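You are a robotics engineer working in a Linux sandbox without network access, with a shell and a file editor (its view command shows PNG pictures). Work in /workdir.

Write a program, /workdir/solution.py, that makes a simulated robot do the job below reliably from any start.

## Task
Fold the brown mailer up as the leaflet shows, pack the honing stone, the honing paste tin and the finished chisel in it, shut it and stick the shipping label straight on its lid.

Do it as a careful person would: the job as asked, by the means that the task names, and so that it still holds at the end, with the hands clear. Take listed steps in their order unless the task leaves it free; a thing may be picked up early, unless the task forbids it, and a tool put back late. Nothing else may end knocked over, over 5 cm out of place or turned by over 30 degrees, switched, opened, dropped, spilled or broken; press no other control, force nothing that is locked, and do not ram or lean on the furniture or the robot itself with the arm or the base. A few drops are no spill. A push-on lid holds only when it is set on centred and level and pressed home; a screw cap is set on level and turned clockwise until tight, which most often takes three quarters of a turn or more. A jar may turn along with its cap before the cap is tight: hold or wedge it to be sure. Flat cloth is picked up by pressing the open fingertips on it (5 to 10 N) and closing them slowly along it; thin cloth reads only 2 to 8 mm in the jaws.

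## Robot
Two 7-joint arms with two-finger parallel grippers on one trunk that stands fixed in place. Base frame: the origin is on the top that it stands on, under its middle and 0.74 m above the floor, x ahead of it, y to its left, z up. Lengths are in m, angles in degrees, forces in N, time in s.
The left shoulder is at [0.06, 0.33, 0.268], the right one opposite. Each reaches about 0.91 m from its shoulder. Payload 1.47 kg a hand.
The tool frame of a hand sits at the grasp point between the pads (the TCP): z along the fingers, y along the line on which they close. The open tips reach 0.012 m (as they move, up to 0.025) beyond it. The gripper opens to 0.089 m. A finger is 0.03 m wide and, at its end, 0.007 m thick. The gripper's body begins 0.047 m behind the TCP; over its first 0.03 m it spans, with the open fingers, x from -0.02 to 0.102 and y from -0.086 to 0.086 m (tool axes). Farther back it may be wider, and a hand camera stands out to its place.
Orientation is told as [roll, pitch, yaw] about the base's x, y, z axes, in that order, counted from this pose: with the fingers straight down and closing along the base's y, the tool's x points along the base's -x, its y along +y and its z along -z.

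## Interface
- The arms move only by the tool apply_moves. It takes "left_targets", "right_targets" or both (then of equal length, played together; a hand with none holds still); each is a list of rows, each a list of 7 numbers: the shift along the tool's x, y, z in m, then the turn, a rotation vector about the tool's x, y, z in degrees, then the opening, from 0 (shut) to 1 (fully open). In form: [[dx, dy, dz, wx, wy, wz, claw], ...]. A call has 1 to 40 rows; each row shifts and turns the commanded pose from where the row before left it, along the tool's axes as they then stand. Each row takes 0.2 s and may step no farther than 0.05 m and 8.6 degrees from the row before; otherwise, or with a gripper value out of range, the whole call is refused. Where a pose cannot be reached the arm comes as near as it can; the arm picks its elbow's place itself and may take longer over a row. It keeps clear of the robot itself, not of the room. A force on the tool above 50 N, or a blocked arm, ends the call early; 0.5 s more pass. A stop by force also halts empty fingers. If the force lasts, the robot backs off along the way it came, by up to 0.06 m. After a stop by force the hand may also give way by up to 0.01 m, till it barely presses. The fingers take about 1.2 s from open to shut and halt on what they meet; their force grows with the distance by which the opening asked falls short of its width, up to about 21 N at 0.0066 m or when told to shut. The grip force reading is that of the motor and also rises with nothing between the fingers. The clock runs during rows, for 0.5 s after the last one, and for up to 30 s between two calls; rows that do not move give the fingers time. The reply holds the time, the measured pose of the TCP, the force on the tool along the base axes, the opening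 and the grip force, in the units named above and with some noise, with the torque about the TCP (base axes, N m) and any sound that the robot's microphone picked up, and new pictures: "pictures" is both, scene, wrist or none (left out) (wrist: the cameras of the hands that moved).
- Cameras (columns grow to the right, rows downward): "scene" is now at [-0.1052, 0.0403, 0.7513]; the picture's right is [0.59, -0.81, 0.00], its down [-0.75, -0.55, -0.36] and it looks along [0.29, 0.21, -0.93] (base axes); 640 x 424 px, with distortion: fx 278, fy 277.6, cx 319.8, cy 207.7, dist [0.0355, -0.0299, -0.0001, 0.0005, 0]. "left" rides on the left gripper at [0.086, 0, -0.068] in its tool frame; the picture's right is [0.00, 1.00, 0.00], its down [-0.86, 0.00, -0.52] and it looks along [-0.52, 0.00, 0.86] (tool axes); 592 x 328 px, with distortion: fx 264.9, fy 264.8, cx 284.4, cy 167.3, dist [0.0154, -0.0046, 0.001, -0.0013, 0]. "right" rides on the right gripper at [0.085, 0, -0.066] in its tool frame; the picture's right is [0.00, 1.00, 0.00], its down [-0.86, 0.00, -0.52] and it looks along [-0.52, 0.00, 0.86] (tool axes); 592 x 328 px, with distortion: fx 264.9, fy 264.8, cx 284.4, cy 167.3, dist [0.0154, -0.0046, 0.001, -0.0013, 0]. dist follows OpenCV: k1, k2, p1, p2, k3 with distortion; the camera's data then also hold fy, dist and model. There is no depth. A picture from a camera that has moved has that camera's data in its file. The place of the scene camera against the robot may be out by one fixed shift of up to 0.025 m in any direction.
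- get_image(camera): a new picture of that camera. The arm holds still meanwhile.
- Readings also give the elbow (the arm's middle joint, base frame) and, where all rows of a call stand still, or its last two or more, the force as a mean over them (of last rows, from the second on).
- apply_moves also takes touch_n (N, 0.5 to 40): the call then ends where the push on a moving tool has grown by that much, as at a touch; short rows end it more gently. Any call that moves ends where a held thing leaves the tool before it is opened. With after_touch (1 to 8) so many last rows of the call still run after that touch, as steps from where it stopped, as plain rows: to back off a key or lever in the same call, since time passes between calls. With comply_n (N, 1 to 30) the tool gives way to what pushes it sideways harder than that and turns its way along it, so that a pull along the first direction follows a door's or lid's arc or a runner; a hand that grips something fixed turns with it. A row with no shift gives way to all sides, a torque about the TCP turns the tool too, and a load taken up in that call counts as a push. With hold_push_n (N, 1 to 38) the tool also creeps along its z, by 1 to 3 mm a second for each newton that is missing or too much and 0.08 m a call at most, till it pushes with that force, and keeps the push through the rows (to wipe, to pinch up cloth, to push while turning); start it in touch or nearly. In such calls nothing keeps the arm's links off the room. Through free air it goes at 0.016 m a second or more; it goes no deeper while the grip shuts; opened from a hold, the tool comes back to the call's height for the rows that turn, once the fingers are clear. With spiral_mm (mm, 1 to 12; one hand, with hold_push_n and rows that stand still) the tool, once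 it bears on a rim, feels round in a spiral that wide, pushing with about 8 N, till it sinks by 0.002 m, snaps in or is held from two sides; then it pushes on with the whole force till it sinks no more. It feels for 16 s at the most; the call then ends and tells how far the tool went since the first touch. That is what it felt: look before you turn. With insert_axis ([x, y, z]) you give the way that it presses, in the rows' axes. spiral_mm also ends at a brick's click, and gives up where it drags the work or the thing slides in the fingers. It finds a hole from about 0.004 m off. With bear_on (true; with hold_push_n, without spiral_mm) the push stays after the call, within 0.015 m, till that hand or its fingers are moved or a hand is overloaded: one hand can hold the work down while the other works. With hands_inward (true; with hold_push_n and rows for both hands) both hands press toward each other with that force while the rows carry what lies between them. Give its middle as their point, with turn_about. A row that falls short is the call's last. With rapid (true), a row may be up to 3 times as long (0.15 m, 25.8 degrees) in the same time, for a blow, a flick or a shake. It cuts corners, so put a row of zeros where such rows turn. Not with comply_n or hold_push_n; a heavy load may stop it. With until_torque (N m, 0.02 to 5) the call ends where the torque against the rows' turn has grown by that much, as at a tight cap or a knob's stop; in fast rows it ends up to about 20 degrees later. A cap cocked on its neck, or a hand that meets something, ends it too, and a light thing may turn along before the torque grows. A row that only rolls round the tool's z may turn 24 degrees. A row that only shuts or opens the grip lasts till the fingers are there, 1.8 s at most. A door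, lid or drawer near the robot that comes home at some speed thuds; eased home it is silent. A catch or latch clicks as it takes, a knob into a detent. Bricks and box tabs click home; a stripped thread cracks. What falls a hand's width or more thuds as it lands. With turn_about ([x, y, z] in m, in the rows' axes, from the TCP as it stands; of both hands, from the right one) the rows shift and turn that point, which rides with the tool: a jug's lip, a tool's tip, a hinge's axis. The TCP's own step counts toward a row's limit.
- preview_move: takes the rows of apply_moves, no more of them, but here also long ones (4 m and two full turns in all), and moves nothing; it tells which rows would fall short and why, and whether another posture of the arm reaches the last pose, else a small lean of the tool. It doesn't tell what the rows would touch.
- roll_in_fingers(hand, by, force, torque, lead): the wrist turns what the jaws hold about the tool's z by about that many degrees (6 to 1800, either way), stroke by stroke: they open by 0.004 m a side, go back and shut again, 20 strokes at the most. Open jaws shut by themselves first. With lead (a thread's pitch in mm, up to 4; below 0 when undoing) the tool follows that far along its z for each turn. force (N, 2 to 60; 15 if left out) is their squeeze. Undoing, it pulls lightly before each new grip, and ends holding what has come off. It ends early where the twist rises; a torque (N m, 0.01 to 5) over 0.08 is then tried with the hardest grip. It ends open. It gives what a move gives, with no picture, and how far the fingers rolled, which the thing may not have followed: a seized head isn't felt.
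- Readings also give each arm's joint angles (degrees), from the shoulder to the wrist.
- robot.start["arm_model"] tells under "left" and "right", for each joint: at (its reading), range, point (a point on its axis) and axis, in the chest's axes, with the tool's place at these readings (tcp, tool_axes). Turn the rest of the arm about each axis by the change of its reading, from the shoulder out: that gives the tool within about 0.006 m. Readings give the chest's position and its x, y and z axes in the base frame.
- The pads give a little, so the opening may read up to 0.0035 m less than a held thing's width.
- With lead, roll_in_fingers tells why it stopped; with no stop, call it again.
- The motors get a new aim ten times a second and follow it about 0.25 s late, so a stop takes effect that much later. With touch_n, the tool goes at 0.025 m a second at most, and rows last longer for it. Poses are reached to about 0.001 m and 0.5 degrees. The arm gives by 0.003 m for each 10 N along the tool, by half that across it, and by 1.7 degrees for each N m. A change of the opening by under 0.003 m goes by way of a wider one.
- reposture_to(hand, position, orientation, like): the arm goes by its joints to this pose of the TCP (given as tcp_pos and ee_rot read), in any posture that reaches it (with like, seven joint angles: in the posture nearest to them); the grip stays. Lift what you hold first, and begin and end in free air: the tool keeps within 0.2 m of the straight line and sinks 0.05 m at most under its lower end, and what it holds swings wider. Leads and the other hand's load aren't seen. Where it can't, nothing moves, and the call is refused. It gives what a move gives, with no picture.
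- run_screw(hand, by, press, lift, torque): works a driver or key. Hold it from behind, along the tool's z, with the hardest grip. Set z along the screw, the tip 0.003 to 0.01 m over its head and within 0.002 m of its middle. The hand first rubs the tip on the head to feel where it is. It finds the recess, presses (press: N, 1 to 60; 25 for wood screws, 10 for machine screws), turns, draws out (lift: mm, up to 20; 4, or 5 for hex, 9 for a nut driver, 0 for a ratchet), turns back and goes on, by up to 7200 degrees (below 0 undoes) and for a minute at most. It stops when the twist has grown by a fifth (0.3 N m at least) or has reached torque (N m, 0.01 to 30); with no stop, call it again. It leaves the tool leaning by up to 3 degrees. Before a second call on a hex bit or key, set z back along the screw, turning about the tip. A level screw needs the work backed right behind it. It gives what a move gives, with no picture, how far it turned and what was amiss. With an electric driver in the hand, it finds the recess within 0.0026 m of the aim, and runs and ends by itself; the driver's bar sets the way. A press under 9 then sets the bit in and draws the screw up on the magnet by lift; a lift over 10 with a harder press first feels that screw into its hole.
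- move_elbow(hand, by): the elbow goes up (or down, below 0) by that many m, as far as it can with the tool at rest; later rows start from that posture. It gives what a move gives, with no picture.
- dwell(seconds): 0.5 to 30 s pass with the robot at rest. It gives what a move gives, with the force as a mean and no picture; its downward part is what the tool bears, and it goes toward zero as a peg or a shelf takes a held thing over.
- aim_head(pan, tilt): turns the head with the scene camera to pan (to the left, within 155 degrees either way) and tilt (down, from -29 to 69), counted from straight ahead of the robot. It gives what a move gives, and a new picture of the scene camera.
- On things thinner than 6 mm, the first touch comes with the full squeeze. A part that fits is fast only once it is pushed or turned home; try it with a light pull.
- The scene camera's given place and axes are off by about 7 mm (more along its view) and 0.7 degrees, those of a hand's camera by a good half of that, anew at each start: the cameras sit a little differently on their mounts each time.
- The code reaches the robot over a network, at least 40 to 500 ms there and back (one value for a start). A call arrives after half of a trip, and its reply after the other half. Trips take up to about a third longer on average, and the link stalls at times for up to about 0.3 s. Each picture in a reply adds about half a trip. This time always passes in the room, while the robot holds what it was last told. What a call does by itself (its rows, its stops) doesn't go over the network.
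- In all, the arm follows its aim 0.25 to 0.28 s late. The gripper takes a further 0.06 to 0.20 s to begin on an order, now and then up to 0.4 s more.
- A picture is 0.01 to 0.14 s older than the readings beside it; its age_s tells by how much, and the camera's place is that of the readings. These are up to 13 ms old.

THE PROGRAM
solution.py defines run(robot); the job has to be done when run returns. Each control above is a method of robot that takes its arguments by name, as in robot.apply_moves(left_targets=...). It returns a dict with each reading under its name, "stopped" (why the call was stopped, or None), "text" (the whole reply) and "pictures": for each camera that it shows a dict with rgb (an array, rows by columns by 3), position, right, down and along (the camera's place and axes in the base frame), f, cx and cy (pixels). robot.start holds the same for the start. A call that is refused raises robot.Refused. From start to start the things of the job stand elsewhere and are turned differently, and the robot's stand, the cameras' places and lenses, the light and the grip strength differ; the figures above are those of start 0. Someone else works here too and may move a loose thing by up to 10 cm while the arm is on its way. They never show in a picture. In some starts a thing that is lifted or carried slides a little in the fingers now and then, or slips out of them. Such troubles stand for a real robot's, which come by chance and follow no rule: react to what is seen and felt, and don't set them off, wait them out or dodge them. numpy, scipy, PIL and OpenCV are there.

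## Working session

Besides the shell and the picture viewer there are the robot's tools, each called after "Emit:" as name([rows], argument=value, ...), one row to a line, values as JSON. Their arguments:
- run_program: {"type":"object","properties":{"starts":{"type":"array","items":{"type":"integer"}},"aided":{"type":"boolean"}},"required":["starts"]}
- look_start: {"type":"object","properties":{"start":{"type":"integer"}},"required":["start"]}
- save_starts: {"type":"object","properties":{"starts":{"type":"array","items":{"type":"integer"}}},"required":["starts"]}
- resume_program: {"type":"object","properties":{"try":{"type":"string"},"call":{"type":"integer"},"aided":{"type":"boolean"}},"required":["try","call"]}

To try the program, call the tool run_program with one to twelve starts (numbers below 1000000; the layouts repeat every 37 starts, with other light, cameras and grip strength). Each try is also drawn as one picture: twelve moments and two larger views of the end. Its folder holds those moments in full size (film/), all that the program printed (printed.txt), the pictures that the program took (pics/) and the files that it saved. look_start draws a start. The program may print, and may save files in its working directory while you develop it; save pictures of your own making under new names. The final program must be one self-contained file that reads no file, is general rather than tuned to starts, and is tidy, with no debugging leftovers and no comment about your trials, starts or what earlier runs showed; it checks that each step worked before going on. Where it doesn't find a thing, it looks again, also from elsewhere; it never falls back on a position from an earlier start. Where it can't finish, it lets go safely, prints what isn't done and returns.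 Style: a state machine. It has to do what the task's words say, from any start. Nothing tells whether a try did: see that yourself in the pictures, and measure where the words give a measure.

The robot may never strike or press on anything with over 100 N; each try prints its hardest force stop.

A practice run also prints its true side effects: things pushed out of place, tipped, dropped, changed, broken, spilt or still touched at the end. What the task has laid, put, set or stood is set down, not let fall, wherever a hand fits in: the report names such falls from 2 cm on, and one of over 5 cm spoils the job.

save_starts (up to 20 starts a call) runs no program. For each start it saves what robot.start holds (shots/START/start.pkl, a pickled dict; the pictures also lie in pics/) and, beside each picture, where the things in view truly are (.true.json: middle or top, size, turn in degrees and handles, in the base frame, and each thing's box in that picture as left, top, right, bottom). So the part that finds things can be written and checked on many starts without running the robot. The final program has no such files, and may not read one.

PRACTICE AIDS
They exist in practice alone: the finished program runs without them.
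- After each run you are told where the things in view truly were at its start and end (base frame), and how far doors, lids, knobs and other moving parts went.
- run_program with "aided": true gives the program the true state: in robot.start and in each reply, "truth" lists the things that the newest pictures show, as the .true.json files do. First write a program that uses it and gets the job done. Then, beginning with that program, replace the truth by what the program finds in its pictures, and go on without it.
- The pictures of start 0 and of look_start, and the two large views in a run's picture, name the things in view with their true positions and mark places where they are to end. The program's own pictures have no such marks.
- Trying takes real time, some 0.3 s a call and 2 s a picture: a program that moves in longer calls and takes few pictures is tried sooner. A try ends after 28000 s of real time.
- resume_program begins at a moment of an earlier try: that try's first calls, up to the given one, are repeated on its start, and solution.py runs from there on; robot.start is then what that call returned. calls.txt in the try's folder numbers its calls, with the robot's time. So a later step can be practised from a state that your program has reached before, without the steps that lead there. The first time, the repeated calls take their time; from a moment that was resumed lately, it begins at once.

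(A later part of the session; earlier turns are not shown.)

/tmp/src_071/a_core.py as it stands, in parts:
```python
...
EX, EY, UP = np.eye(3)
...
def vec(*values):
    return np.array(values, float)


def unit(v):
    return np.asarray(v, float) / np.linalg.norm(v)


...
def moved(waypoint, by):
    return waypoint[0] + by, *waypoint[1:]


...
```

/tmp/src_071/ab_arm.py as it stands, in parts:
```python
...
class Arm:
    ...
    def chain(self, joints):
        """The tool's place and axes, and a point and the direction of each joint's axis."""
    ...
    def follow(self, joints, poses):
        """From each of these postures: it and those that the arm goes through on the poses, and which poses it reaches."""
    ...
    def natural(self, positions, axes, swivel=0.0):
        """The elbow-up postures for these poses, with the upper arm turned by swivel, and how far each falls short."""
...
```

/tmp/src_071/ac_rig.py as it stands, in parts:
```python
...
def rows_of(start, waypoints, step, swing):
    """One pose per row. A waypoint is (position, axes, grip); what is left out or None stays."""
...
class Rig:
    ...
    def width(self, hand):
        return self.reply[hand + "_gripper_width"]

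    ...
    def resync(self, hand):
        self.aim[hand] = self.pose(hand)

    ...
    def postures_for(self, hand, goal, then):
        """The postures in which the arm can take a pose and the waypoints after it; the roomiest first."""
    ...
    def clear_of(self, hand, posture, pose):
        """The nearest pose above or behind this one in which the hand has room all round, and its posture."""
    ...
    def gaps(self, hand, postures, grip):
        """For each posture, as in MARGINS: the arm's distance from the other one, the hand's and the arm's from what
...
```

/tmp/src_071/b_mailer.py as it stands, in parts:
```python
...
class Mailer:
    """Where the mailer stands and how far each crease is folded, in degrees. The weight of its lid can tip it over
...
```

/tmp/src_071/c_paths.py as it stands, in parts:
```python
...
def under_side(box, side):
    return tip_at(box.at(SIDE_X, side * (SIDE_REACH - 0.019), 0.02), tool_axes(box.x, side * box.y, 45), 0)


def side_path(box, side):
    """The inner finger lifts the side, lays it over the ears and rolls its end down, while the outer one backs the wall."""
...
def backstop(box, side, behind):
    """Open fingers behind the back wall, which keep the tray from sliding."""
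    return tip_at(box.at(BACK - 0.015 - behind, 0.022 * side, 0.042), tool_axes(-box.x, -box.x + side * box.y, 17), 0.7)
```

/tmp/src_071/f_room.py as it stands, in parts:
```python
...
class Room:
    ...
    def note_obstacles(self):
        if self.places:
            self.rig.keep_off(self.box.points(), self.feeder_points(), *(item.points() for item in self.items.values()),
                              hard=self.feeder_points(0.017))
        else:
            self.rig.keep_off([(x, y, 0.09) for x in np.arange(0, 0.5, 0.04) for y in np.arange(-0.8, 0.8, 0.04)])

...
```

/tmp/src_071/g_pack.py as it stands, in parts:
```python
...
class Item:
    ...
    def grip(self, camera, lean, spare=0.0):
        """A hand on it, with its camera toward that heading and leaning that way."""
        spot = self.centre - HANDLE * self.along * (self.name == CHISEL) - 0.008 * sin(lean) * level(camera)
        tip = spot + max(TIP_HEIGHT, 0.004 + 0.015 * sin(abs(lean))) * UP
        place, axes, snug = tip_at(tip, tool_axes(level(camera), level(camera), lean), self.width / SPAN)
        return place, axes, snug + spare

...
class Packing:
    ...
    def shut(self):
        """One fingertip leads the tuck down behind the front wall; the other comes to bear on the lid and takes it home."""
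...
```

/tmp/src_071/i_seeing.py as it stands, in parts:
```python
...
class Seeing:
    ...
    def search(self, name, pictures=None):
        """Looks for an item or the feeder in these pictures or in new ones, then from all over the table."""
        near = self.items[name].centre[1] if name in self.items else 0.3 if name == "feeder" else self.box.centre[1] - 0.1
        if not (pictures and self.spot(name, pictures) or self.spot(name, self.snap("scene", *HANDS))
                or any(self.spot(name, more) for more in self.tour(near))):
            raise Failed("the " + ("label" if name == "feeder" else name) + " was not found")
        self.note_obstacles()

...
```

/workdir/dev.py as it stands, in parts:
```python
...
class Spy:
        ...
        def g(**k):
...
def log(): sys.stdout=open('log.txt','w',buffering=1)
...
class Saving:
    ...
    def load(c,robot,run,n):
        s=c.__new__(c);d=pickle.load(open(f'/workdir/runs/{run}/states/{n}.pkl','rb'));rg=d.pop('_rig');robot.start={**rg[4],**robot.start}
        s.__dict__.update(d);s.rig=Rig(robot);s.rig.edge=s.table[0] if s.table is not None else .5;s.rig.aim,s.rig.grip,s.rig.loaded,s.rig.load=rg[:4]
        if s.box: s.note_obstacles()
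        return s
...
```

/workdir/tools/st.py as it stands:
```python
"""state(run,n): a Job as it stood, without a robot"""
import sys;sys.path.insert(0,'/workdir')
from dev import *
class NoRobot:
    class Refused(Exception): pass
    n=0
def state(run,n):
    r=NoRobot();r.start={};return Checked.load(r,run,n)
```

```bash
cd /workdir; cat > /tmp/d1.py <<'EOF'
import sys;sys.path.insert(0,'/workdir/tools')
from fake import *
for n in (19,14,32):
    j=pickle.load(open(f'/tmp/fake_{n}.pkl','rb'))
    try: j.shut()
    except Failed as e: print(n,e)
    rig=j.rig;goal=backstop(j.box,1,.02);then=[backstop(j.box,1,0)];hand='left'
    print('feeder',j.feeder,'box',j.box.centre,j.box.facing,'goal',goal[0])
    arm,swivels=rig.arms[hand],vec(0,25,-25,50,-50)
    joints,off=arm.natural(np.tile(goal[0],(5,1)),np.tile(goal[1],(5,1,1)),swivels)
    postures,reached=arm.follow(joints,[goal]+rows_of(goal,then,.06,15))
    print(np.c_[np.array([rig.gaps(hand,row[1:],goal[2]).min(0) for row in postures]),off,np.degrees(joints).round()])
    for p in rig.postures_for(hand,goal,then):
        hover,last=rig.clear_of(hand,p,goal);print('hover',hover[0],rig.gaps(hand,last[None],rig.grip[hand]))
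EOF
python /tmp/d1.py; sed -n 1,144p src/a_core.py | grep -E "^def |^[A-Z_]+ ?[=,]" | cut -c1-150
```

```text
19 no free way was found for the left hand
feeder (array([0.21 , 0.183, 0.075]), 31.0) box [ 0.277 -0.04   0.   ] 30.0 goal [ 0.1764 -0.0677  0.0617]
[[  0.0327  -0.0025   0.0426   0.1398   0.      77.       5.       0.     145.     -35.      26.     -42.    ]
 [  0.0327  -0.0025   0.0454   0.1413   0.      52.       5.      25.     145.     -39.      28.     -39.    ]
 [  0.0327  -0.0025   0.0397   0.1384   0.     102.       5.     -25.     146.     -32.      25.     -44.    ]
 [  0.0327  -0.0025   0.0494   0.1436   0.      27.       8.      50.     144.     -45.      30.     -35.    ]
 [  0.0327  -0.0024   0.0348   0.1363   0.     128.       7.     -50.     146.     -25.      24.     -49.    ]]
hover [ 0.1722 -0.0666  0.076 ] [[0.0503 0.0184 0.0377 0.1447]]
hover [ 0.1722 -0.0666  0.076 ] [[0.0503 0.0184 0.0366 0.144 ]]
14 no free way was found for the left hand
feeder (array([0.035, 0.137, 0.075]), -23.0) box [ 0.307 -0.12   0.   ] 30.0 goal [ 0.2064 -0.1477  0.0617]
[[  0.0327  -0.0025   0.0467   0.168    0.      76.      17.       0.     128.     -31.      30.     -48.    ]
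 [  0.0327  -0.0025   0.0702   0.168    0.      52.      19.      25.     127.     -43.      35.     -40.    ]
 [  0.0327  -0.0024   0.0164   0.168    0.     102.      19.     -25.     129.     -16.      27.     -58.    ]
 [  0.0311  -0.0025   0.0933   0.168    0.      29.      26.      50.     125.     -56.      43.     -31.    ]
 [  0.0327  -0.0024  -0.0294   0.168    0.     128.      26.     -50.     129.       9.      27.     -76.    ]]
hover [ 0.1937 -0.1443  0.1047] [[0.0498 0.033  0.037  0.168 ]]
hover [ 0.1937 -0.1443  0.1047] [[0.0498 0.033  0.0535 0.168 ]]
32 no free way was found for the left hand
feeder (array([0.109, 0.138, 0.075]), 4.0) box [ 0.277 -0.04   0.   ] 30.0 goal [ 0.1764 -0.0677  0.0617]
[[  0.0327  -0.0025   0.0426   0.1398   0.      77.       5.       0.     145.     -35.      26.     -42.    ]
 [  0.0327  -0.0025   0.0453   0.1412   0.      52.       5.      25.     145.     -39.      28.     -39.    ]
 [  0.0327  -0.0025   0.0397   0.1384   0.     102.       5.     -25.     146.     -32.      25.     -44.    ]
 [  0.0327  -0.0025   0.0493   0.1436   0.      27.       8.      50.     144.     -45.      30.     -35.    ]
 [  0.0327  -0.0024   0.0348   0.1363   0.     128.       7.     -50.     146.     -25.      24.     -49.    ]]
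hover [ 0.1722 -0.0666  0.076 ] [[0.0503 0.0184 0.0377 0.1447]]
hover [ 0.1722 -0.0666  0.076 ] [[0.0503 0.0184 0.0366 0.144 ]]
HANDS = ("left", "right")
EX, EY, UP = np.eye(3)
SPAN = 0.089                        # full opening of a gripper
HOME_AXES = np.diag([-1.0, 1.0, -1.0])
SHOULDER = {"left": np.array([0.06, 0.33, 0.268]), "right": np.array([0.06, -0.33, 0.268])}
STILL = [(None,)]                   # a waypoint that stays where it is
def vec(*values):
def unit(v):
def turn(axis, degrees):
def sin(degrees):
def cos(degrees):
def heading(v):
def wrap(degrees, period=360.0):
def angle_between(a, b):
def keyframes(table, count):
def level(degrees):
def framed(x, z):
def tool_axes(camera_side, lean_to=None, lean=0.0):
def tip_reach(grip):
def tip_offset(axes, grip, side=None):
def tip_at(point, axes, grip, side=None):
def moved(waypoint, by):
def backed(waypoint, by):
def turned(waypoint, pivot, rotation):
def view(target, bearing, distance, slant):
def parked(hand):
def hand_points(grip):
def other(hand):
def side_of(hand):
def near_hand(side):
```

```bash
cd /workdir; cat > /tmp/d1.py <<'EOF'
import sys;sys.path.insert(0,'/workdir/tools')
from fake import *
for n in (19,14):
    j=pickle.load(open(f'/tmp/fake_{n}.pkl','rb'))
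    try: j.shut()
    except Failed as e: print(n,e)
    rig=j.rig;goal=backstop(j.box,1,.02);then=[backstop(j.box,1,0)];hand='left';arm=rig.arms[hand]
    start=(*rig.aim[hand],rig.grip[hand]);lifted,first=rig.clear_of(hand,rig.joints(hand),start)
    p=rig.postures_for(hand,goal,then)[0];hover,last=rig.clear_of(hand,p,goal)
    print(np.degrees(first).round(),np.degrees(last).round(),start[0],rig.aim['right'][0])
    P=np.linspace(first,last,9);print(np.c_[arm.chain(P)[0],rig.gaps(hand,P,rig.grip[hand])])
    for d in (UP,j.box.y,unit(j.box.y+UP),EY,-goal[1][:,2]):
        poses=[(hover[0]+b*d,*hover[1:]) for b in np.arange(0.02,.26,.02)];Q=arm.follow(last[None],poses)[0][0]
        print(d.round(2),(rig.gaps(hand,Q,rig.grip[hand])[:,:3]-MARGINS[:3]).min(1).round(3))
EOF
python /tmp/d1.py; sed -n '/^def view/,/^def hand_points/p' src/a_core.py
```

```text
19 no free way was found for the left hand
[ 20. -11.   0. 116.  20.  82.  68.] [ 77.   2.   1. 146. -33.  29. -43.] [0.4048 0.1197 0.3074] [ 0.2937 -0.0419  0.1835]
[[ 0.4048  0.1197  0.3074  0.0699  0.2792  0.4896  0.1681]
 [ 0.3972  0.0993  0.2686  0.0486  0.2398  0.4634  0.1681]
 [ 0.3862  0.0768  0.2339  0.0213  0.1076  0.4347  0.1681]
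 [ 0.3707  0.0518  0.2028 -0.0262  0.0684  0.4034  0.1681]
 [ 0.349   0.0243  0.1747 -0.0712  0.0257  0.3729  0.1681]
 [ 0.3194 -0.0041  0.1487 -0.0624 -0.0055  0.3434  0.1681]
 [ 0.2803 -0.0312  0.1239 -0.0564 -0.0046  0.315   0.1681]
 [ 0.231  -0.0534  0.0998 -0.0134 -0.0086  0.0783  0.1606]
 [ 0.1722 -0.0666  0.076   0.0503  0.0184  0.0377  0.1447]]
[0. 0. 1.] [-0.002  0.002  0.003  0.001  0.003  0.002  0.002  0.003  0.002  0.001 -0.001 -0.002 -0.003]
[-0.5   0.87  0.  ] [-0.002 -0.01  -0.026 -0.037 -0.04  -0.046 -0.038 -0.034 -0.024 -0.036 -0.029 -0.014 -0.006]
[-0.35  0.61  0.71] [-0.002 -0.006 -0.016 -0.027 -0.035 -0.039 -0.04  -0.046 -0.038 -0.038 -0.033 -0.029 -0.033]
[0. 1. 0.] [-0.002 -0.012 -0.022 -0.031 -0.034 -0.03  -0.018 -0.029 -0.032 -0.032 -0.033 -0.035 -0.038]
[-0.28  0.08  0.96] [-0.002 -0.003 -0.008 -0.014 -0.021 -0.027 -0.032 -0.037 -0.044 -0.05  -0.053 -0.053 -0.058]
14 no free way was found for the left hand
[ 29.  -3.  -0. 109.  21.  78.  76.] [ 77.  11.   2. 128. -27.  36. -50.] [0.4118 0.0397 0.3074] [ 0.3237 -0.1219  0.1835]
[[ 0.4118  0.0397  0.3074  0.0626  0.2792  0.485   0.168 ]
 [ 0.4014  0.0189  0.2744  0.0435  0.2455  0.4636  0.168 ]
 [ 0.3879 -0.0033  0.2444  0.0096  0.0978  0.4414  0.168 ]
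 [ 0.3708 -0.027   0.2172 -0.0248  0.0599  0.4149  0.168 ]
 [ 0.3488 -0.0522  0.1924 -0.044   0.0227  0.3887  0.168 ]
 [ 0.3209 -0.0782  0.1693 -0.0519 -0.0051  0.3628  0.168 ]
 [ 0.2861 -0.1036  0.1473 -0.0316 -0.0115  0.0989  0.168 ]
 [ 0.2438 -0.1264  0.1259  0.0005  0.0034  0.0688  0.168 ]
 [ 0.1937 -0.1443  0.1047  0.0498  0.033   0.037   0.168 ]]
[0. 0. 1.] [ 0.013  0.01   0.01   0.01   0.004  0.002  0.003  0.007  0.003 -0.002 -0.007 -0.015 -0.027]
[-0.5   0.87  0.  ] [ 0.013  0.013  0.013  0.004 -0.011 -0.027 -0.037 -0.054 -0.05  -0.057 -0.057 -0.047 -0.034]
[-0.35  0.61  0.71] [ 0.013  0.016  0.016  0.007 -0.003 -0.009 -0.014 -0.026 -0.035 -0.043 -0.056 -0.051 -0.06 ]
[0. 1. 0.] [ 0.013  0.005 -0.002 -0.011 -0.019 -0.014 -0.001  0.011  0.008  0.003  0.004  0.01   0.015]
[-0.28  0.08  0.96] [ 0.013  0.014  0.01   0.006 -0.    -0.004 -0.004 -0.009 -0.015 -0.021 -0.028 -0.034 -0.039]
def view(target, bearing, distance, slant):
    """The waypoint at which a hand's camera looks at target from that bearing, slant degrees off the vertical."""
    axes = tool_axes(level(bearing), level(bearing), slant - 31)
    eye = target + distance * (sin(slant) * level(bearing) + cos(slant) * UP)
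    return eye - axes @ vec(0.086, 0, -0.068), axes, None


def parked(hand):
    """Well out to its side, a hand looks down on that part of the table."""
    return view(vec(0.2, 0.48 * side_of(hand), 0), 25 * side_of(hand), 0.46, 38)


def hand_points(grip):
```

```bash
cd /workdir; cat > tools/lg.sh <<'EOF'
#!/bin/bash
# lg.sh RUN [from to]: the log without call lines
grep -n -E "^(STEP|trouble|WHERE|LOOK|PLAN|TABLE|gave|not done|SLIP|LABEL)" /workdir/runs/$1/log.txt | sed -E "s/'//g; s/ after call /@/; s/array//g" | awk -F: -v a=${2:-0} -v b=${3:-99999} '$1>=a && $1<=b' | cut -c1-${W:-190}
EOF
chmod +x tools/lg.sh; W=330 tools/lg.sh 071_start45 | grep PLAN; tools/lg.sh 071_start45 | sed -n '/fold_ears/,$p' | head -40
```

```text
29:PLAN 17.7 1 0 1 li(0.36,0.16,10,s1,0.14) fr(0.36,0.12,-10,s-1,0.13) ba(0.36,0.12,-10,s-1,0.01) e(0.33,0.12,-10,s1,0.04) e(0.33,0.12,-10,s-1,0.04) si(0.31,0.12,-10,s1,0.10) w(0.31,0.12,-10,s1,0.14) w(0.31,0.12,0,s-1,0.27) tu(0.31,0.12,0,s1,0.00) fi(0.31,0.12,0,s1,0.01)
174:STEP (fold_ears, 1)@146
178:LOOK 23 2.3s (-0.4, 0.2,-0.0)  {} 
186:LOOK 24 2.5s (-1.2, 0.3,-0.0)  {} 
194:LOOK 25 3.2s (-1.2, 0.1, 0.2)  {+be: 86, back: 51} 
202:LOOK 26 3.7s (-1.0, 0.3, 0.1)  {+fe: 87, back: 54} 
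203:STEP (fold_ears, -1)@170
210:LOOK 27 1.7s (-0.2,-0.3, 0.1)  {} 
218:LOOK 28 1.9s ( 0.8,-0.7, 0.0)  {} 
229:LOOK 29 2.8s (-0.1,-0.8,-0.1)  {-be: 89, back: 50} 
237:LOOK 30 3.5s (-0.0,-0.5,-0.0)  {-fe: 86, back: 52} 
238:STEP (fold_side, 1)@200
244:LOOK 31 2.1s ( 0.4,-0.7,-0.1)  {} 
251:LOOK 32 2.3s ( 0.4,-0.4, 0.2)  {} 
260:LOOK 33 3.6s (-1.9,-0.1, 0.2)  {back: 84} 
268:LOOK 34 8.6s (-1.2, 1.0,-0.2) -be:89/67 {lid: -6, back: 85} 
273:LOOK 35 7.4s (-0.7, 1.3,-0.3) -be:89/44 -o:4/0 {} 
274:WHERE [fold_side:187, reach:54, go:44, travel:151] 
275:trouble: no free way was found for the left hand
283:LOOK 36 4.3s ( 0.6, 0.2,-0.1) -be:88/69 {} 
284:STEP (fold_side, 1)@237
288:LOOK 37 2.1s ( 0.6, 0.2,-0.1) -be:88/69 {} 
296:LOOK 38 1.8s ( 0.1, 1.0, 0.1) -be:89/69 {} 
301:LOOK 39 1.8s (-0.3,-0.0, 0.1) -be:88/70 {} 
308:LOOK 40 1.9s ( 0.0,-0.3, 0.1) -be:88/70 {} 
312:WHERE [fold_side:179, take_back_ear:156, grasp:61] 
313:trouble: a finger landed on the back ear
320:LOOK 41 2.5s ( 0.1,-0.2, 0.1) -be:89/69 {} 
321:STEP (fold_side, 1)@266
325:LOOK 42 2.1s ( 0.0,-0.4, 0.1) -be:88/69 {} 
329:WHERE [fold_side:179, take_back_ear:156, grasp:61] 
330:trouble: a finger landed on the back ear
337:LOOK 43 2.6s ( 0.2,-0.4, 0.1) -be:88/69 {} 
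338:STEP (fold_side, 1)@278
342:LOOK 44 1.8s ( 0.2,-0.1, 0.1) -be:88/69 {} 
346:WHERE [fold_side:179, take_back_ear:156, grasp:61] 
347:trouble: a finger landed on the back ear
354:LOOK 45 1.6s (-0.0,-0.4, 0.0)  {} 
355:gave up at the step: fold_side 1
356:not done: folding the mailer up
357:not done: packing the honing stone
```

```bash
cd /workdir; cat > tools/calls.py <<'EOF'
import sys,re
run,a,b=sys.argv[1],int(sys.argv[2]),int(sys.argv[3]);keys=sys.argv[4:]
for i,l in enumerate(open(f'/workdir/runs/{run}/log.txt'),1):
    if not a<=i<=b or 'get_image' in l: continue
    m=re.search(r"(\{'.*?\}|\{\})(\[.*?\)\]|\[\])",l)
    if l[0]=='#' and m:
        d=eval(m[1]);pos=m[2].replace(' ','').strip('[()]')
        l=l[:m.start()]+' '.join(f'{k}={d.get(k,0):.0f}' for k in keys if k!='pos')+(' '+pos if 'pos' in keys else '')+l[m.end():]
    print(re.sub(r' +',' ',l.rstrip().replace('reposture_to','RP').replace("'",''))[:230])
EOF
python tools/calls.py 071_start45 252 275 back lid '-back ear' '+back ear' pos; echo; tools/lg.sh 071_start49 | sed -n '/fold_side/,$p' | head -48 | cut -c1-170
```

```text
#212 398s swing:167<travel:158 RP r[238.8 26.8 132.5] F=[0.3, 0.1, -0.4] w=0.1 back=53 lid=10 -back ear=90 +back ear=0 0.309,0.121,0.002],80.0,0
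#213 400s travel:160<go:44 r[239. 25.7 101.7] F=[0.3, 0.5, -0.3] w=28.7 back=53 lid=10 -back ear=90 +back ear=0 0.309,0.121,0.002],80.0,0
#214 402s grasp:60<take_back_ear:156 r[244.1 26.8 58.9] F=[0.7, 0.1, -0.5] w=28.7 back=53 lid=10 -back ear=90 +back ear=0 0.309,0.121,0.002],80.0,0
#215 404s set_grip:128<grasp:62 r[244.2 26.8 59. ] F=[0.4, 0.1, -1.1] w=2.8 back=54 lid=10 -back ear=90 +back ear=0 0.309,0.122,0.002],80.0,0
#216 406s take_back_ear:157<fold_side:179 r[270.6 20.6 47.9] F=[0.4, -0.6, 0.0] w=2.8 back=82 lid=10 -back ear=89 +back ear=0 0.306,0.122,0.004],82.0,2
LOOK 33 3.6s (-1.9,-0.1, 0.2) {back: 84}
#220 412s swing:167<travel:158 RP l[297.8 168.3 238.3] F=[0.2, -0.4, -0.3] w=36.1 back=82 lid=10 -back ear=88 +back ear=0 0.306,0.123,0.004],82.0,2
#221 414s travel:160<go:44 l[297.9 168.3 238.3] F=[-0.2, -0.6, 0.9] w=0.1 back=82 lid=10 -back ear=88 +back ear=0 0.306,0.123,0.004],82.0,2
#222 418s bend_lid_back:164<fold_side:181 l[301.9 167.4 239.1] F=[0.9, -0.8, 0.1] w=0.1 back=84 lid=-4 -back ear=67 +back ear=0 0.267,0.144,0.004],103.0,1
#223 419s withdraw:135<let_go:22 l[299.7 166.3 279.2] F=[-0.3, -0.2, -0.1] w=0.1 back=84 lid=-4 -back ear=67 +back ear=0 0.267,0.144,0.004],103.0,1
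LOOK 34 8.6s (-1.2, 1.0,-0.2) -be:89/67 {lid: -6, back: 85}
#227 431s carry:74<bend_lid_back:167 r[267.2 4.2 48.7] F=[-2.0, -0.7, 3.5] w=3.6 back=85 lid=-4 -back ear=44 +back ear=0 0.268,0.144,0.004],103.0,2
LOOK 35 7.4s (-0.7, 1.3,-0.3) -be:89/44 -o:4/0 {}
WHERE [fold_side:187, reach:54, go:44, travel:151]
trouble: no free way was found for the left hand

230:STEP (fold_side, 1)@193
236:LOOK 30 2.5s ( 0.2, 0.4,-0.0)  {} 
244:LOOK 31 2.6s ( 0.1, 0.9, 0.1)  {} 
253:LOOK 32 3.8s (-0.5, 1.3, 0.2)  {back: 85} 
261:LOOK 33 4.5s (-0.2, 1.2,-0.0) -be:90/84 {lid: -16, back: 85} 
266:LOOK 34 2.1s (-0.3, 1.2, 0.1) -be:90/77 {} 
267:WHERE [fold_side:187, reach:54, go:44, travel:151] 
268:trouble: no free way was found for the left hand
276:LOOK 35 3.9s ( 0.9, 0.2,-0.3) -be:87/77 -w:-3/1 {} 
277:STEP (fold_side, 1)@231
281:LOOK 36 2.0s ( 1.0, 0.5,-0.3) -be:87/77 {} 
289:LOOK 37 3.8s ( 0.7, 0.8,-0.1) -be:87/77 {} 
294:LOOK 38 2.5s ( 0.6, 0.3,-0.1) -be:89/77 {} 
301:LOOK 39 2.3s ( 0.6, 0.6, 0.1) -be:88/77 {} 
305:WHERE [fold_side:179, take_back_ear:156, grasp:61] 
306:trouble: a finger landed on the back ear
313:LOOK 40 1.9s ( 0.0, 0.5,-0.1) -be:88/76 {} 
314:STEP (fold_side, 1)@260
318:LOOK 41 2.0s (-0.0, 0.5,-0.0) -be:88/76 {} 
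327:LOOK 42 4.5s (-2.2,-0.4, 0.1)  {back: 73} 
337:LOOK 43 3.8s (-1.6,-0.0, 0.3) +be:84/91 {+o: 90, +t: 9, +i: 6} 
339:WHERE [fold_side:199] 
340:trouble: a side would not roll in
351:LOOK 44 7.0s (-0.1, 1.1, 0.1) +t:53/26 +i:22/50 {} 
352:STEP (fold_side, 1)@291
356:LOOK 45 2.3s (-0.2, 0.8, 0.1) +t:53/26 +i:23/50 {} 
364:LOOK 46 2.1s (-0.1, 0.4,-0.2) +t:54/26 +i:24/50 {} 
369:LOOK 47 2.3s ( 0.2, 0.3,-0.2) +o:47/51 +t:55/26 +i:24/50 {} 
376:LOOK 48 2.4s (-0.1, 0.9, 0.1) +t:53/26 +i:24/50 {} 
385:LOOK 49 3.0s (-0.4, 0.8, 0.2)  {back: 84} 
392:LOOK 50 3.4s (-0.7, 0.1, 0.3) +t:55/30 +i:30/59 {+o: 72, +t: 55, +i: 30} 
400:LOOK 51 2.3s (-1.1, 0.3, 0.2) +t:74/59 +i:106/120 {} 
401:STEP (fold_side, -1)@332
411:LOOK 52 3.0s (-1.2, 0.7,-0.2) +t:74/60 +i:106/119 -i:13/6 {-o: 89, -t: 9, -i: 13} 
418:LOOK 53 2.1s (-1.2,-1.3, 0.0) +t:74/61 +i:106/119 -t:74/70 -i:106/110 {} 
419:STEP (fold_wing, 1)@347
425:LOOK 54 2.7s (-0.9,-1.1, 0.0) +t:74/61 +i:106/119 -t:74/70 {} 
440:LOOK 55 2.3s (-0.7,-0.1,-0.1) -t:84/79 -i:95/64 {} 
451:LOOK 56 3.3s (-0.6,-0.1,-0.2) -i:95/64 {+w: 60, lid: -3} 
463:LOOK 57 2.9s (-0.6,-0.2,-0.0) -i:95/64 {+w: 86, lid: -6} 
464:STEP (fold_wing, -1)@387
468:LOOK 58 2.1s (-0.9,-0.2,-0.0) -i:95/64 {} 
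479:LOOK 59 2.4s ( 3.4, 1.1,-0.9) +o:90/45 +t:84/38 +i:95/84 {} 
490:LOOK 60 3.8s (-0.6, 0.7,-0.2) +be:90/94 +o:90/44 +t:84/38 +i:95/85 {-w: 61, lid: 0} 
502:LOOK 61 4.5s ( 0.8, 1.8,-0.3) +be:90/97 +o:91/43 +t:84/38 +i:95/85 {-w: 87, lid: -4} 
503:STEP (fold_tuck,)@421
507:LOOK 62 3.1s ( 2.8, 1.1,-1.2) +fe:90/95 +be:90/98 +o:92/43 +t:84/38 +i:95/85 {} 
521:LOOK 63 2.6s ( 4.0, 1.8, 0.7) -be:90/95 -o:92/42 -t:84/52 -i:95/71 {} 
```

```bash
cd /workdir; W=330 tools/lg.sh 071_start49 | grep PLAN; cat > /tmp/d2.py <<'EOF'
import sys;sys.path.insert(0,'/workdir/tools')
from st import *
import re
def at(run,n,t):
    j=state(run,n);R=pickle.load(open(f'runs/{run}/rec.pkl','rb'));c=[r for r in R if abs(r[2].get('time_s',-9)-t)<.6][-1]
    j.rig.reply={**j.rig.reply,**c[2]}
    for h in HANDS: j.rig.resync(h);j.rig.grip[h]=j.rig.width(h)/SPAN
    return j
if __name__=='__main__':
  L=open('runs/071_start49/log.txt').read().split('\n');l=L[261];print(l[:100],re.findall(r'\[\(.*',l))
  j=at('071_start49',193,float(l.split()[1][:-1]));t=eval(re.findall(r'\[\(.*\)\]',l)[0])[0]
  j.box=box=Mailer(t[0][:2],t[1]-90,j.box.folds|{'back':85,'lid':-16});j.note_obstacles();rig=j.rig;side=1;hand='left'
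  way=side_path(box,side);goal=moved(under_side(box,side),.03*box.y+.004*UP);print(j.feeder,j.items.keys())
  arm,swivels=rig.arms[hand],vec(0,25,-25,50,-50)
  joints,off=arm.natural(np.tile(goal[0],(5,1)),np.tile(goal[1],(5,1,1)),swivels)
  postures,reached=arm.follow(joints,[goal]+rows_of(goal,way,.06,15))
  for row in postures: g=rig.gaps(hand,row[1:],0);print(g.min(0),g.argmin(0))
EOF
python /tmp/d2.py
```

```text
29:PLAN 17.8 1 8 1 li(0.38,0.12,0,s1,0.25) fr(0.38,0.12,0,s-1,0.00) ba(0.38,0.12,0,s-1,0.00) e(0.38,0.12,0,s1,0.02) e(0.38,0.12,0,s-1,0.00) si(0.36,0.16,0,s1,0.13) w(0.36,0.16,0,s1,0.11) w(0.36,0.16,0,s-1,0.00) tu(0.36,0.16,0,s1,0.00) fi(0.36,0.16,0,s1,0.00)
#221 447s carry:74<bend_lid_back:167  r[337.3  48.4  47.4] F=[-0.2, -0.3, 1.3] w=3.1 {'-back ear': 7 ['[([0.345, 0.165, 0.002], 97.0, 0)] ']
(array([0.2574, 0.5215, 0.075 ]), np.float64(28.16517872615801)) dict_keys(['honing stone', 'honing paste tin', 'finished chisel'])
[ 0.0965 -0.0309 -0.025   0.0639] [37  0  1 29]
[ 0.0965 -0.0309 -0.025   0.0713] [37  0  1 23]
[ 0.0965 -0.0309 -0.025   0.0589] [37  0  1 29]
[ 0.0965 -0.0309 -0.0466  0.0782] [37  0 36 21]
[ 0.0965 -0.0309 -0.025   0.0548] [37  0  1 27]
```

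```bash
cd /workdir; python tools/calls.py 071_start49 376 441 back front '+outer' '+wall top' '+inner' '+back ear' '+front ear' '-outer' '-wall top' '-inner' '-back ear' | grep -v -E "RP|travel" | sed 's/ ear=/e=/g; s/wall top/t/g; s/outer/o/g; s/inner/i/g' | cut -c1-215
```

```text
LOOK 48 2.4s (-0.1, 0.9, 0.1) +t:53/26 +i:24/50 {}
#314 605s grasp:60<take_back_ear:156 r[316.4 55.6 61.1] F=[-0.2, 1.1, 0.0] w=28.8 back=59 front=91 +o=0 +t=0 +i=0 +backe=86 +fronte=0 -o=0 -t=0 -i=0 -backe=90
#315 606s set_grip:128<grasp:62 r[316.4 55.5 61. ] F=[0.5, -0.3, 0.3] w=3.0 back=59 front=91 +o=0 +t=0 +i=0 +backe=0 +fronte=0 -o=0 -t=0 -i=0 -backe=90
#316 608s take_back_ear:157<fold_side:179 r[336.4 55.9 47.6] F=[-0.6, -1.0, 5.0] w=3.0 back=83 front=91 +o=0 +t=0 +i=0 +backe=0 +fronte=0 -o=0 -t=0 -i=0 -backe=89
LOOK 49 3.0s (-0.4, 0.8, 0.2) {back: 84}
#322 621s fold_side:194<act:110 l[362. 271.5 87.3] F=[-0.1, -0.4, -0.5] w=64.3 r[336.6 56.1 47.6] F=[-0.6, -0.3, 3.1] w=3.0 back=0 front=0 +o=73 +t=30 +i=59 +backe=0 +fronte=89 -o=0 -t=0 -i=0 -b
LOOK 50 3.4s (-0.7, 0.1, 0.3) +t:55/30 +i:30/59 {+o: 72, +t: 55, +i: 30}
#326 631s fold_side:198<act:110 l[363.1 256.5 38.3] F=[-0.8, -0.8, 1.4] w=32.7 r[336.7 56. 47.6] F=[-0.3, 0.0, 3.1] w=3.0 back=0 front=91 +o=89 +t=50 +i=105 +backe=0 +fronte=90 -o=0 -t=0 -i=0 -b
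#327 634s fold_side:201<act:110 l[362.7 268.3 36.2] F=[0.1, 1.0, -0.6] w=9.3 r[337.6 56.3 47.8] F=[-1.0, -1.0, 3.2] w=2.9 back=0 front=91 +o=90 +t=58 +i=121 +backe=0 +fronte=90 -o=0 -t=0 -i=0 -b
#328 636s set_grip:128<let_go:20 r[337.5 56.2 46.7] F=[-0.2, 0.8, -0.9] w=28.8 back=0 front=91 +o=90 +t=59 +i=120 +backe=0 +fronte=90 -o=0 -t=0 -i=0 -backe=89
#329 638s withdraw:135<let_go:22 r[366.6 56.3 109.6] F=[-0.8, 0.3, -0.5] w=28.8 back=83 front=91 +o=90 +t=59 +i=120 +backe=0 +fronte=90 -o=0 -t=0 -i=0 -backe=89
LOOK 51 2.3s (-1.1, 0.3, 0.2) +t:74/59 +i:106/120 {}
STEP (fold_side, -1) after call 332
#335 648s fold_side:189<act:110 l[362.5 273.5 36.1] F=[0.6, -0.5, 0.3] w=9.3 back=83 front=91 +o=90 +t=60 +i=120 +backe=90 +fronte=90 -o=0 -t=0 -i=0 -backe=0
#336 650s fold_side:190<act:110 r[374.6 -74.2 36.8] F=[-0.6, 1.0, -0.1] w=0.0 back=83 front=91 +o=90 +t=60 +i=120 +backe=90 +fronte=90 -o=0 -t=0 -i=0 -backe=0
#337 652s fold_side:191<act:110 l[362.7 267.9 36.3] F=[0.0, 0.7, -0.2] w=9.3 r[374.5 -81.2 37.6] F=[0.0, -0.6, -1.3] w=0.0 back=83 front=91 +o=90 +t=60 +i=119 +backe=90 +fronte=90 -o=11 -t=7 -i=
#338 655s fold_side:194<act:110 r[370.2 36.8 124.9] F=[0.1, -1.5, -0.2] w=26.1 back=0 front=0 +o=90 +t=60 +i=119 +backe=90 +fronte=90 -o=90 -t=8 -i=6 -backe=0
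LOOK 52 3.0s (-1.2, 0.7,-0.2) +t:74/60 +i:106/119 -i:13/6 {-o: 89, -t: 9, -i: 13}
#342 666s fold_side:198<act:110 r[368.7 70. 38.5] F=[0.5, -0.9, 1.3] w=33.6 back=83 front=91 +o=90 +t=61 +i=119 +backe=90 +fronte=90 -o=90 -t=75 -i=80 -backe=0 stopped in row 26 (right hand):
#343 667s fold_side:198<act:110 r[368.7 70.1 38.7] F=[0.3, -0.5, 0.5] w=33.6 back=83 front=91 +o=90 +t=61 +i=119 +backe=90 +fronte=90 -o=90 -t=75 -i=80 -backe=0
#344 669s fold_side:201<act:110 r[369.7 58.1 37.3] F=[-0.3, -1.1, 3.3] w=9.1 back=83 front=91 +o=90 +t=61 +i=119 +backe=90 +fronte=90 -o=90 -t=70 -i=110 -backe=0
LOOK 53 2.1s (-1.2,-1.3, 0.0) +t:74/61 +i:106/119 -t:74/70 -i:106/110 {}
STEP (fold_wing, 1) after call 347
#348 674s set_grip:128<let_go:20 r[369.8 59.4 36.2] F=[0.3, 0.2, -0.4] w=26.2 back=83 front=91 +o=90 +t=61 +i=119 +backe=0 +fronte=90 -o=90 -t=70 -i=109 -backe=0
#349 675s withdraw:135<let_go:22 r[369.3 58.4 110.3] F=[-0.2, -0.3, 0.1] w=26.2 back=0 front=91 +o=90 +t=61 +i=119 +backe=0 +fronte=90 -o=90 -t=70 -i=109 -backe=0
LOOK 54 2.7s (-0.9,-1.1, 0.0) +t:74/61 +i:106/119 -t:74/70 {}
#356 685s press:280<hold_down:69 r[370.9 53.4 92.6] F=[-0.9, -1.0, 2.5] w=0.0 back=0 front=0 +o=90 +t=61 +i=119 +backe=90 +fronte=90 -o=90 -t=52 -i=65 -backe=0 stopped in row 5 (right hand): 
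#357 686s push:275<press:282 r[370.7 54. 91.5] F=[-2.3, -1.4, 9.2] w=0.0 back=0 front=0 +o=90 +t=61 +i=119 +backe=90 +fronte=90 -o=90 -t=63 -i=65 -backe=0
#358 688s push:275<press:286 r[370.6 54.7 90.5] F=[-2.8, -3.2, 20.8] w=0.0 back=0 front=0 +o=90 +t=61 +i=119 +backe=90 +fronte=90 -o=90 -t=74 -i=64 -backe=0
#359 689s push:275<press:286 r[370.6 54.5 90.5] F=[-1.2, -0.1, 20.7] w=0.0 back=0 front=0 +o=90 +t=61 +i=119 +backe=90 +fronte=90 -o=90 -t=74 -i=64 -backe=0
#360 691s set_grip:128<let_go:20 l[363.1 268.1 36.5] F=[1.0, -1.5, 0.8] w=26.1 r[370.6 54.6 90.4] F=[-0.5, -0.9, 20.5] w=0.0 back=0 front=0 +o=90 +t=54 +i=115 +backe=90 +fronte=90 -o=90 -t=75 -i
#361 692s withdraw:135<let_go:22 l[362.2 266.7 111.5] F=[-0.3, -0.1, -0.5] w=26.1 r[370.7 55.8 90.5] F=[-1.7, 1.1, 22.3] w=0.0 back=0 front=0 +o=52 +t=34 +i=71 +backe=87 +fronte=88 -o=90 -t=77 -inne
LOOK 55 2.3s (-0.7,-0.1,-0.1) -t:84/79 -i:95/64 {}
```

```bash
cd /workdir; cat > /tmp/d3.py <<'EOF'
import glob,re
for d in sorted(glob.glob('/workdir/runs/07[01]_*')):
    o=[]
    for l in open(d+'/log.txt'):
        if l[0]!='#': continue
        w=l.split()[2];m=re.search(r"(\{'.*?\})\[",l)
        snd=re.search(r'(click|thud|crack)\w*',l)
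        if m and (re.match(r'fold_side:(201|19[5-9]|20\d)<',w) and 'w=9' in l or snd or w.startswith('press:')):
            D=eval(m[1]);t=[D.get(s+'wall top') for s in '+-'];i=[D.get(s+'inner') for s in '+-']
            if any(v and v>30 for v in t):
                f=lambda v:'?' if v is None else f'{v:.0f}'
                if w.startswith('fold_side:19') and not snd: continue
                o.append(f"{w.split(':')[0][:6]}{'!'+snd[0] if snd else ''} {f(t[0])}/{f(i[0])},{f(t[1])}/{f(i[1])} b{f(D.get('back'))}")
    if o: print(d[-7:],' | '.join(o[:7]))
EOF
python /tmp/d3.py | cut -c1-260
```

```text
_start2 press!click 79/101,80/100 b? | press!click 82/97,80/? b84 | press 85/94,80/99 b? | press 85/94,82/97 b87
start20 press 75/105,78/101 b? | push!click 75/105,80/100 b? | press!click 81/98,82/? b84 | press 84/96,82/97 b? | press 84/96,84/95 b89
start34 press 76/104,77/102 b? | push!click 76/104,79/100 b? | press!click 81/98,?/? b84 | press 83/96,80/100 b? | press 83/96,81/98 b86
_start6 press!click 71/109,80/99 b? | press!click 80/99,?/? b84 | press 82/98,?/? b84
start38 fold_s 72/108,?/? b? | fold_s 76/104,71/109 b84 | press 77/104,78/101 b84 | push!click 77/104,80/100 b84 | press!click 81/98,80/99 b? | press 89/91,80/99 b? | press 88/91,80/99 b87
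start43 fold_s ?/?,71/109 b84 | fold_s 71/109,72/108 b85 | press 72/108,80/99 b? | push!click 72/108,80/99 b? | press!click 80/99,?/? b85
start48 fold_s 71/109,?/? b? | fold_s 72/108,71/109 b? | press!click 73/107,80/99 b? | press!click 80/99,81/? b84 | press 81/98,81/? b84 | press 82/98,81/? b84 | press 82/98,81/? b84
start49 fold_s 58/121,?/? b? | fold_s 61/119,70/110 b83 | press 61/119,52/65 b? | press 38/83,83/64 b? | press 38/85,52/71 b?
start50 fold_s ?/?,72/108 b? | fold_s 71/109,74/106 b84 | press 72/108,80/99 b? | push!click 72/108,81/99 b? | press 73/106,81/98 b84 | press!click 80/99,82/97 b? | press 81/98,82/97 b88
start54 fold_s 73/108,?/? b? | fold_s 74/106,71/109 b85 | press!click 74/106,81/99 b? | press!click 81/98,81/? b84 | press 82/98,81/? b84 | press 82/97,81/? b84 | press 82/97,81/? b84
start62 fold_s 71/109,73/107 b84 | press 71/109,80/99 b? | push!click 71/109,81/99 b? | press!click 80/99,?/? b84
start69 fold_s ?/?,71/109 b85 | fold_s 71/109,74/107 b? | press!click 72/108,82/98 b? | press 73/106,82/97 b84 | press!click 80/99,?/? b85
start93 fold_s ?/?,73/107 b? | fold_s 72/108,74/106 b? | press 73/108,79/100 b84 | push!click 73/108,80/99 b84 | press!click 80/99,?/? b84
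```

```bash
cd /workdir; W=330 tools/lg.sh 071_start65 | grep -E "PLAN|TABLE"; tools/lg.sh 071_start65 30 | head -30 | cut -c1-150; W=330 tools/lg.sh 071_start63 | grep -E "PLAN|TABLE"; tools/lg.sh 071_start63 30 | grep -v "^[0-9]*:not done" | head -40 | cut -c1-150
```

```text
30:TABLE [ 0.364 -0.38   0.796] ( 0.4,-0.3,-0.0) 
31:PLAN 19.1 1 8 1 li(0.36,0.16,10,s1,0.17) fr(0.36,0.12,-10,s-1,0.06) ba(0.36,0.12,-10,s-1,0.01) e(0.33,0.12,-10,s1,0.04) e(0.31,0.16,0,s-1,0.05) si(0.33,0.12,0,s1,0.05) w(0.33,0.12,-10,s1,0.26) w(0.31,0.12,0,s-1,0.28) tu(0.31,0.12,0,s1,0.00) fi(0.31,0.12,0,s1,0.01)
30:TABLE [ 0.364 -0.38   0.796] ( 0.4,-0.3,-0.0) 
31:PLAN 19.1 1 8 1 li(0.36,0.16,10,s1,0.17) fr(0.36,0.12,-10,s-1,0.06) ba(0.36,0.12,-10,s-1,0.01) e(0.33,0.12,-10,s1,0.04) e(0.31,0.16,0,s-1,0.05) si(
32:STEP (shift_aside, finished chisel)@24
49:SLIP 9 finished chisel [-1.   0.   0.4] -0.1 True (true, ([ 1.2,  0.4, -0. ]), 0, -90.0)
55:STEP (raise_front_wall,)@43
70:LOOK 11 0.9s ( 0.5,-0.5, 0.1)  {} 
83:LOOK 12 1.5s ( 0.2,-0.2, 0.1)  {front: 16} 
97:LOOK 13 2.0s ( 0.8,-0.1, 0.1)  {front: 65} 
98:STEP (start_back_wall,)@82
103:LOOK 14 1.7s ( 0.2,-0.3, 0.0)  {} 
115:LOOK 15 3.4s ( 0.0,-0.4, 0.1)  {front: 65, back: 23, lid: 10} 
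120:LOOK 16 1.9s (-0.2,-0.5,-0.1)  {} 
126:LOOK 17 6.6s ( 4.7,-0.3, 0.0) front:66/45 back:2/22 {front: 66, back: 2, lid: 10} 
127:STEP (start_back_wall,)@106
138:LOOK 18 2.5s ( 0.1,-0.7,-0.0) front:72/56 back:9/21 {front: 72} 
143:LOOK 19 2.0s ( 2.9,-0.7,-0.0) back:11/21 {} 
155:LOOK 20 4.4s ( 2.9,-0.6,-0.1) front:70/54 back:14/24 {front: 70, back: 14, lid: 9} 
160:LOOK 21 2.6s ( 3.4,-0.4,-0.0) front:46/55 back:14/24 {} 
166:LOOK 22 6.2s ( 6.6,-0.5, 0.0) front:66/34 back:-1/24 {front: 66, back: -1, lid: 9} 
167:STEP (start_back_wall,)@140
177:LOOK 23 1.9s (-0.2,-0.7,-0.2) front:73/54 back:10/23 {front: 73} 
182:LOOK 24 2.7s ( 2.6,-0.9,-0.0) front:59/55 back:12/23 {} 
194:LOOK 25 3.5s ( 2.6,-0.9,-0.1) front:70/56 back:15/25 {front: 70, back: 15, lid: 9} 
199:LOOK 26 2.8s ( 3.4,-0.4, 0.0) front:47/55 back:14/24 {} 
205:LOOK 27 6.6s ( 6.6,-0.4, 0.0) front:68/33 back:-1/24 {front: 68, back: -1, lid: 9} 
206:STEP (start_back_wall,)@173
216:LOOK 28 2.7s (-0.2,-0.6,-0.1) front:72/55 back:11/23 {front: 72} 
221:LOOK 29 2.3s ( 2.6,-0.7,-0.0) back:13/24 {} 
233:LOOK 30 3.1s ( 2.8,-0.9,-0.1) front:69/56 back:15/25 {front: 69, back: 15, lid: 9} 
238:LOOK 31 2.8s ( 3.5,-0.4, 0.1) front:64/55 back:15/24 {} 
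30:TABLE [ 0.312 -0.428  0.748] ( 0.7, 0.1, 0.1) 
31:PLAN 19.5 1 0 1 li(0.33,0.12,10,s1,0.49) fr(0.31,0.12,-10,s-1,0.05) ba(0.33,0.04,-10,s-1,1.31) e(0.28,0.04,-20,s1,0.15) e(0.28,0.08,20,s-1,0.11) si(0.28,0.04,0,s1,0.10) w(0.23,0.04,-30,s1,0.33) w(0.23,-0.08,30,s-1,0.39) tu(0.23,-0.08,30,s-1,0.05) fi(0.26,0.12,0,s1,0.36)
30:TABLE [ 0.312 -0.428  0.748] ( 0.7, 0.1, 0.1) 
31:PLAN 19.5 1 0 1 li(0.33,0.12,10,s1,0.49) fr(0.31,0.12,-10,s-1,0.05) ba(0.33,0.04,-10,s-1,1.31) e(0.28,0.04,-20,s1,0.15) e(0.28,0.08,20,s-1,0.11) si
32:STEP (shift_aside, honing stone)@24
50:SLIP 9 honing stone [-1.9  0.   0.8] 2.2 True (true, ([ 1. , -0.4,  0.5]), 0, 90.0)
56:STEP (shift_aside, honing paste tin)@44
72:SLIP 12 honing paste tin [-1.4  0.   0.6] 3.1 True (true, ([ 0.6, -0.2, -0.1]), 0, 23.0)
78:STEP (raise_front_wall,)@62
90:LOOK 14 1.9s ( 0.6, 0.2,-0.1)  {} 
103:LOOK 15 2.0s ( 0.2, 0.3,-0.0) front:8/16 {front: 8} 
120:LOOK 16 2.1s ( 1.1, 0.3,-0.1)  {front: 64} 
121:STEP (start_back_wall,)@101
126:LOOK 17 2.1s ( 0.3, 0.5,-0.1)  {} 
138:LOOK 18 3.2s ( 0.1, 0.2,-0.2)  {front: 64, back: 3, lid: 9} 
143:LOOK 19 2.1s ( 0.4, 0.1, 0.0)  {} 
149:LOOK 20 6.7s ( 1.3,-0.4,-0.4) front:64/47 back:-1/9 {front: 64, back: -1, lid: 7} 
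150:STEP (start_back_wall,)@125
159:LOOK 21 2.0s (-0.2,-0.3,-0.3) front:68/58 back:2/9 {front: 68} 
164:LOOK 22 1.9s ( 1.8, 0.2,-0.1) front:67/58 back:1/8 {} 
176:LOOK 23 3.8s ( 1.4, 0.1,-0.2) front:66/59 back:20/26 {front: 66, back: 20, lid: 8} 
181:LOOK 24 1.7s (-0.0,-0.4,-0.3) front:68/58 back:18/25 {} 
187:LOOK 25 3.9s ( 2.4,-0.7,-0.5) front:57/37 back:15/25 {front: 57, back: 15, lid: 7} 
188:STEP (crease_front_wall,)@157
192:LOOK 26 1.8s ( 2.2,-0.6,-0.5) front:57/37 back:15/25 {} 
201:LOOK 27 2.2s ( 1.0, 0.1, 0.1) front:59/53 {} 
206:LOOK 28 2.1s ( 1.2, 0.1, 0.1) front:60/53 {} 
210:LOOK 29 2.6s ( 1.2, 0.2, 0.1) front:60/53 {} 
225:LOOK 30 2.9s (-0.7, 0.4, 0.3) back:24/18 lid:3/8 {} 
239:LOOK 31 3.4s ( 0.4, 0.4, 0.0)  {front: 91, +fe: -36, -fe: -34} 
240:STEP (raise_back_wall,)@202
244:LOOK 32 1.9s ( 0.4, 0.4, 0.0)  {} 
254:LOOK 33 1.4s ( 1.0, 0.1, 0.0)  {} 
259:LOOK 34 2.3s ( 0.2, 0.5,-0.0)  {} 
263:LOOK 35 1.8s ( 0.2, 0.5,-0.1)  {} 
275:LOOK 36 2.1s ( 0.1, 0.3,-0.1)  {} 
293:LOOK 37 17.8s ( 1.4, 0.4,-0.0) +be:6/0 {back: 9, lid: 20} TIPPED
294:WHERE [raise_back_wall:136, look:79] 
295:trouble: the mailer has tipped over backward
299:LOOK 38 2.2s ( 1.5, 0.4,-0.0)  {} TIPPED
300:STEP (right_mailer,)@252
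304:WHERE [right_mailer:105, press:281] 
```

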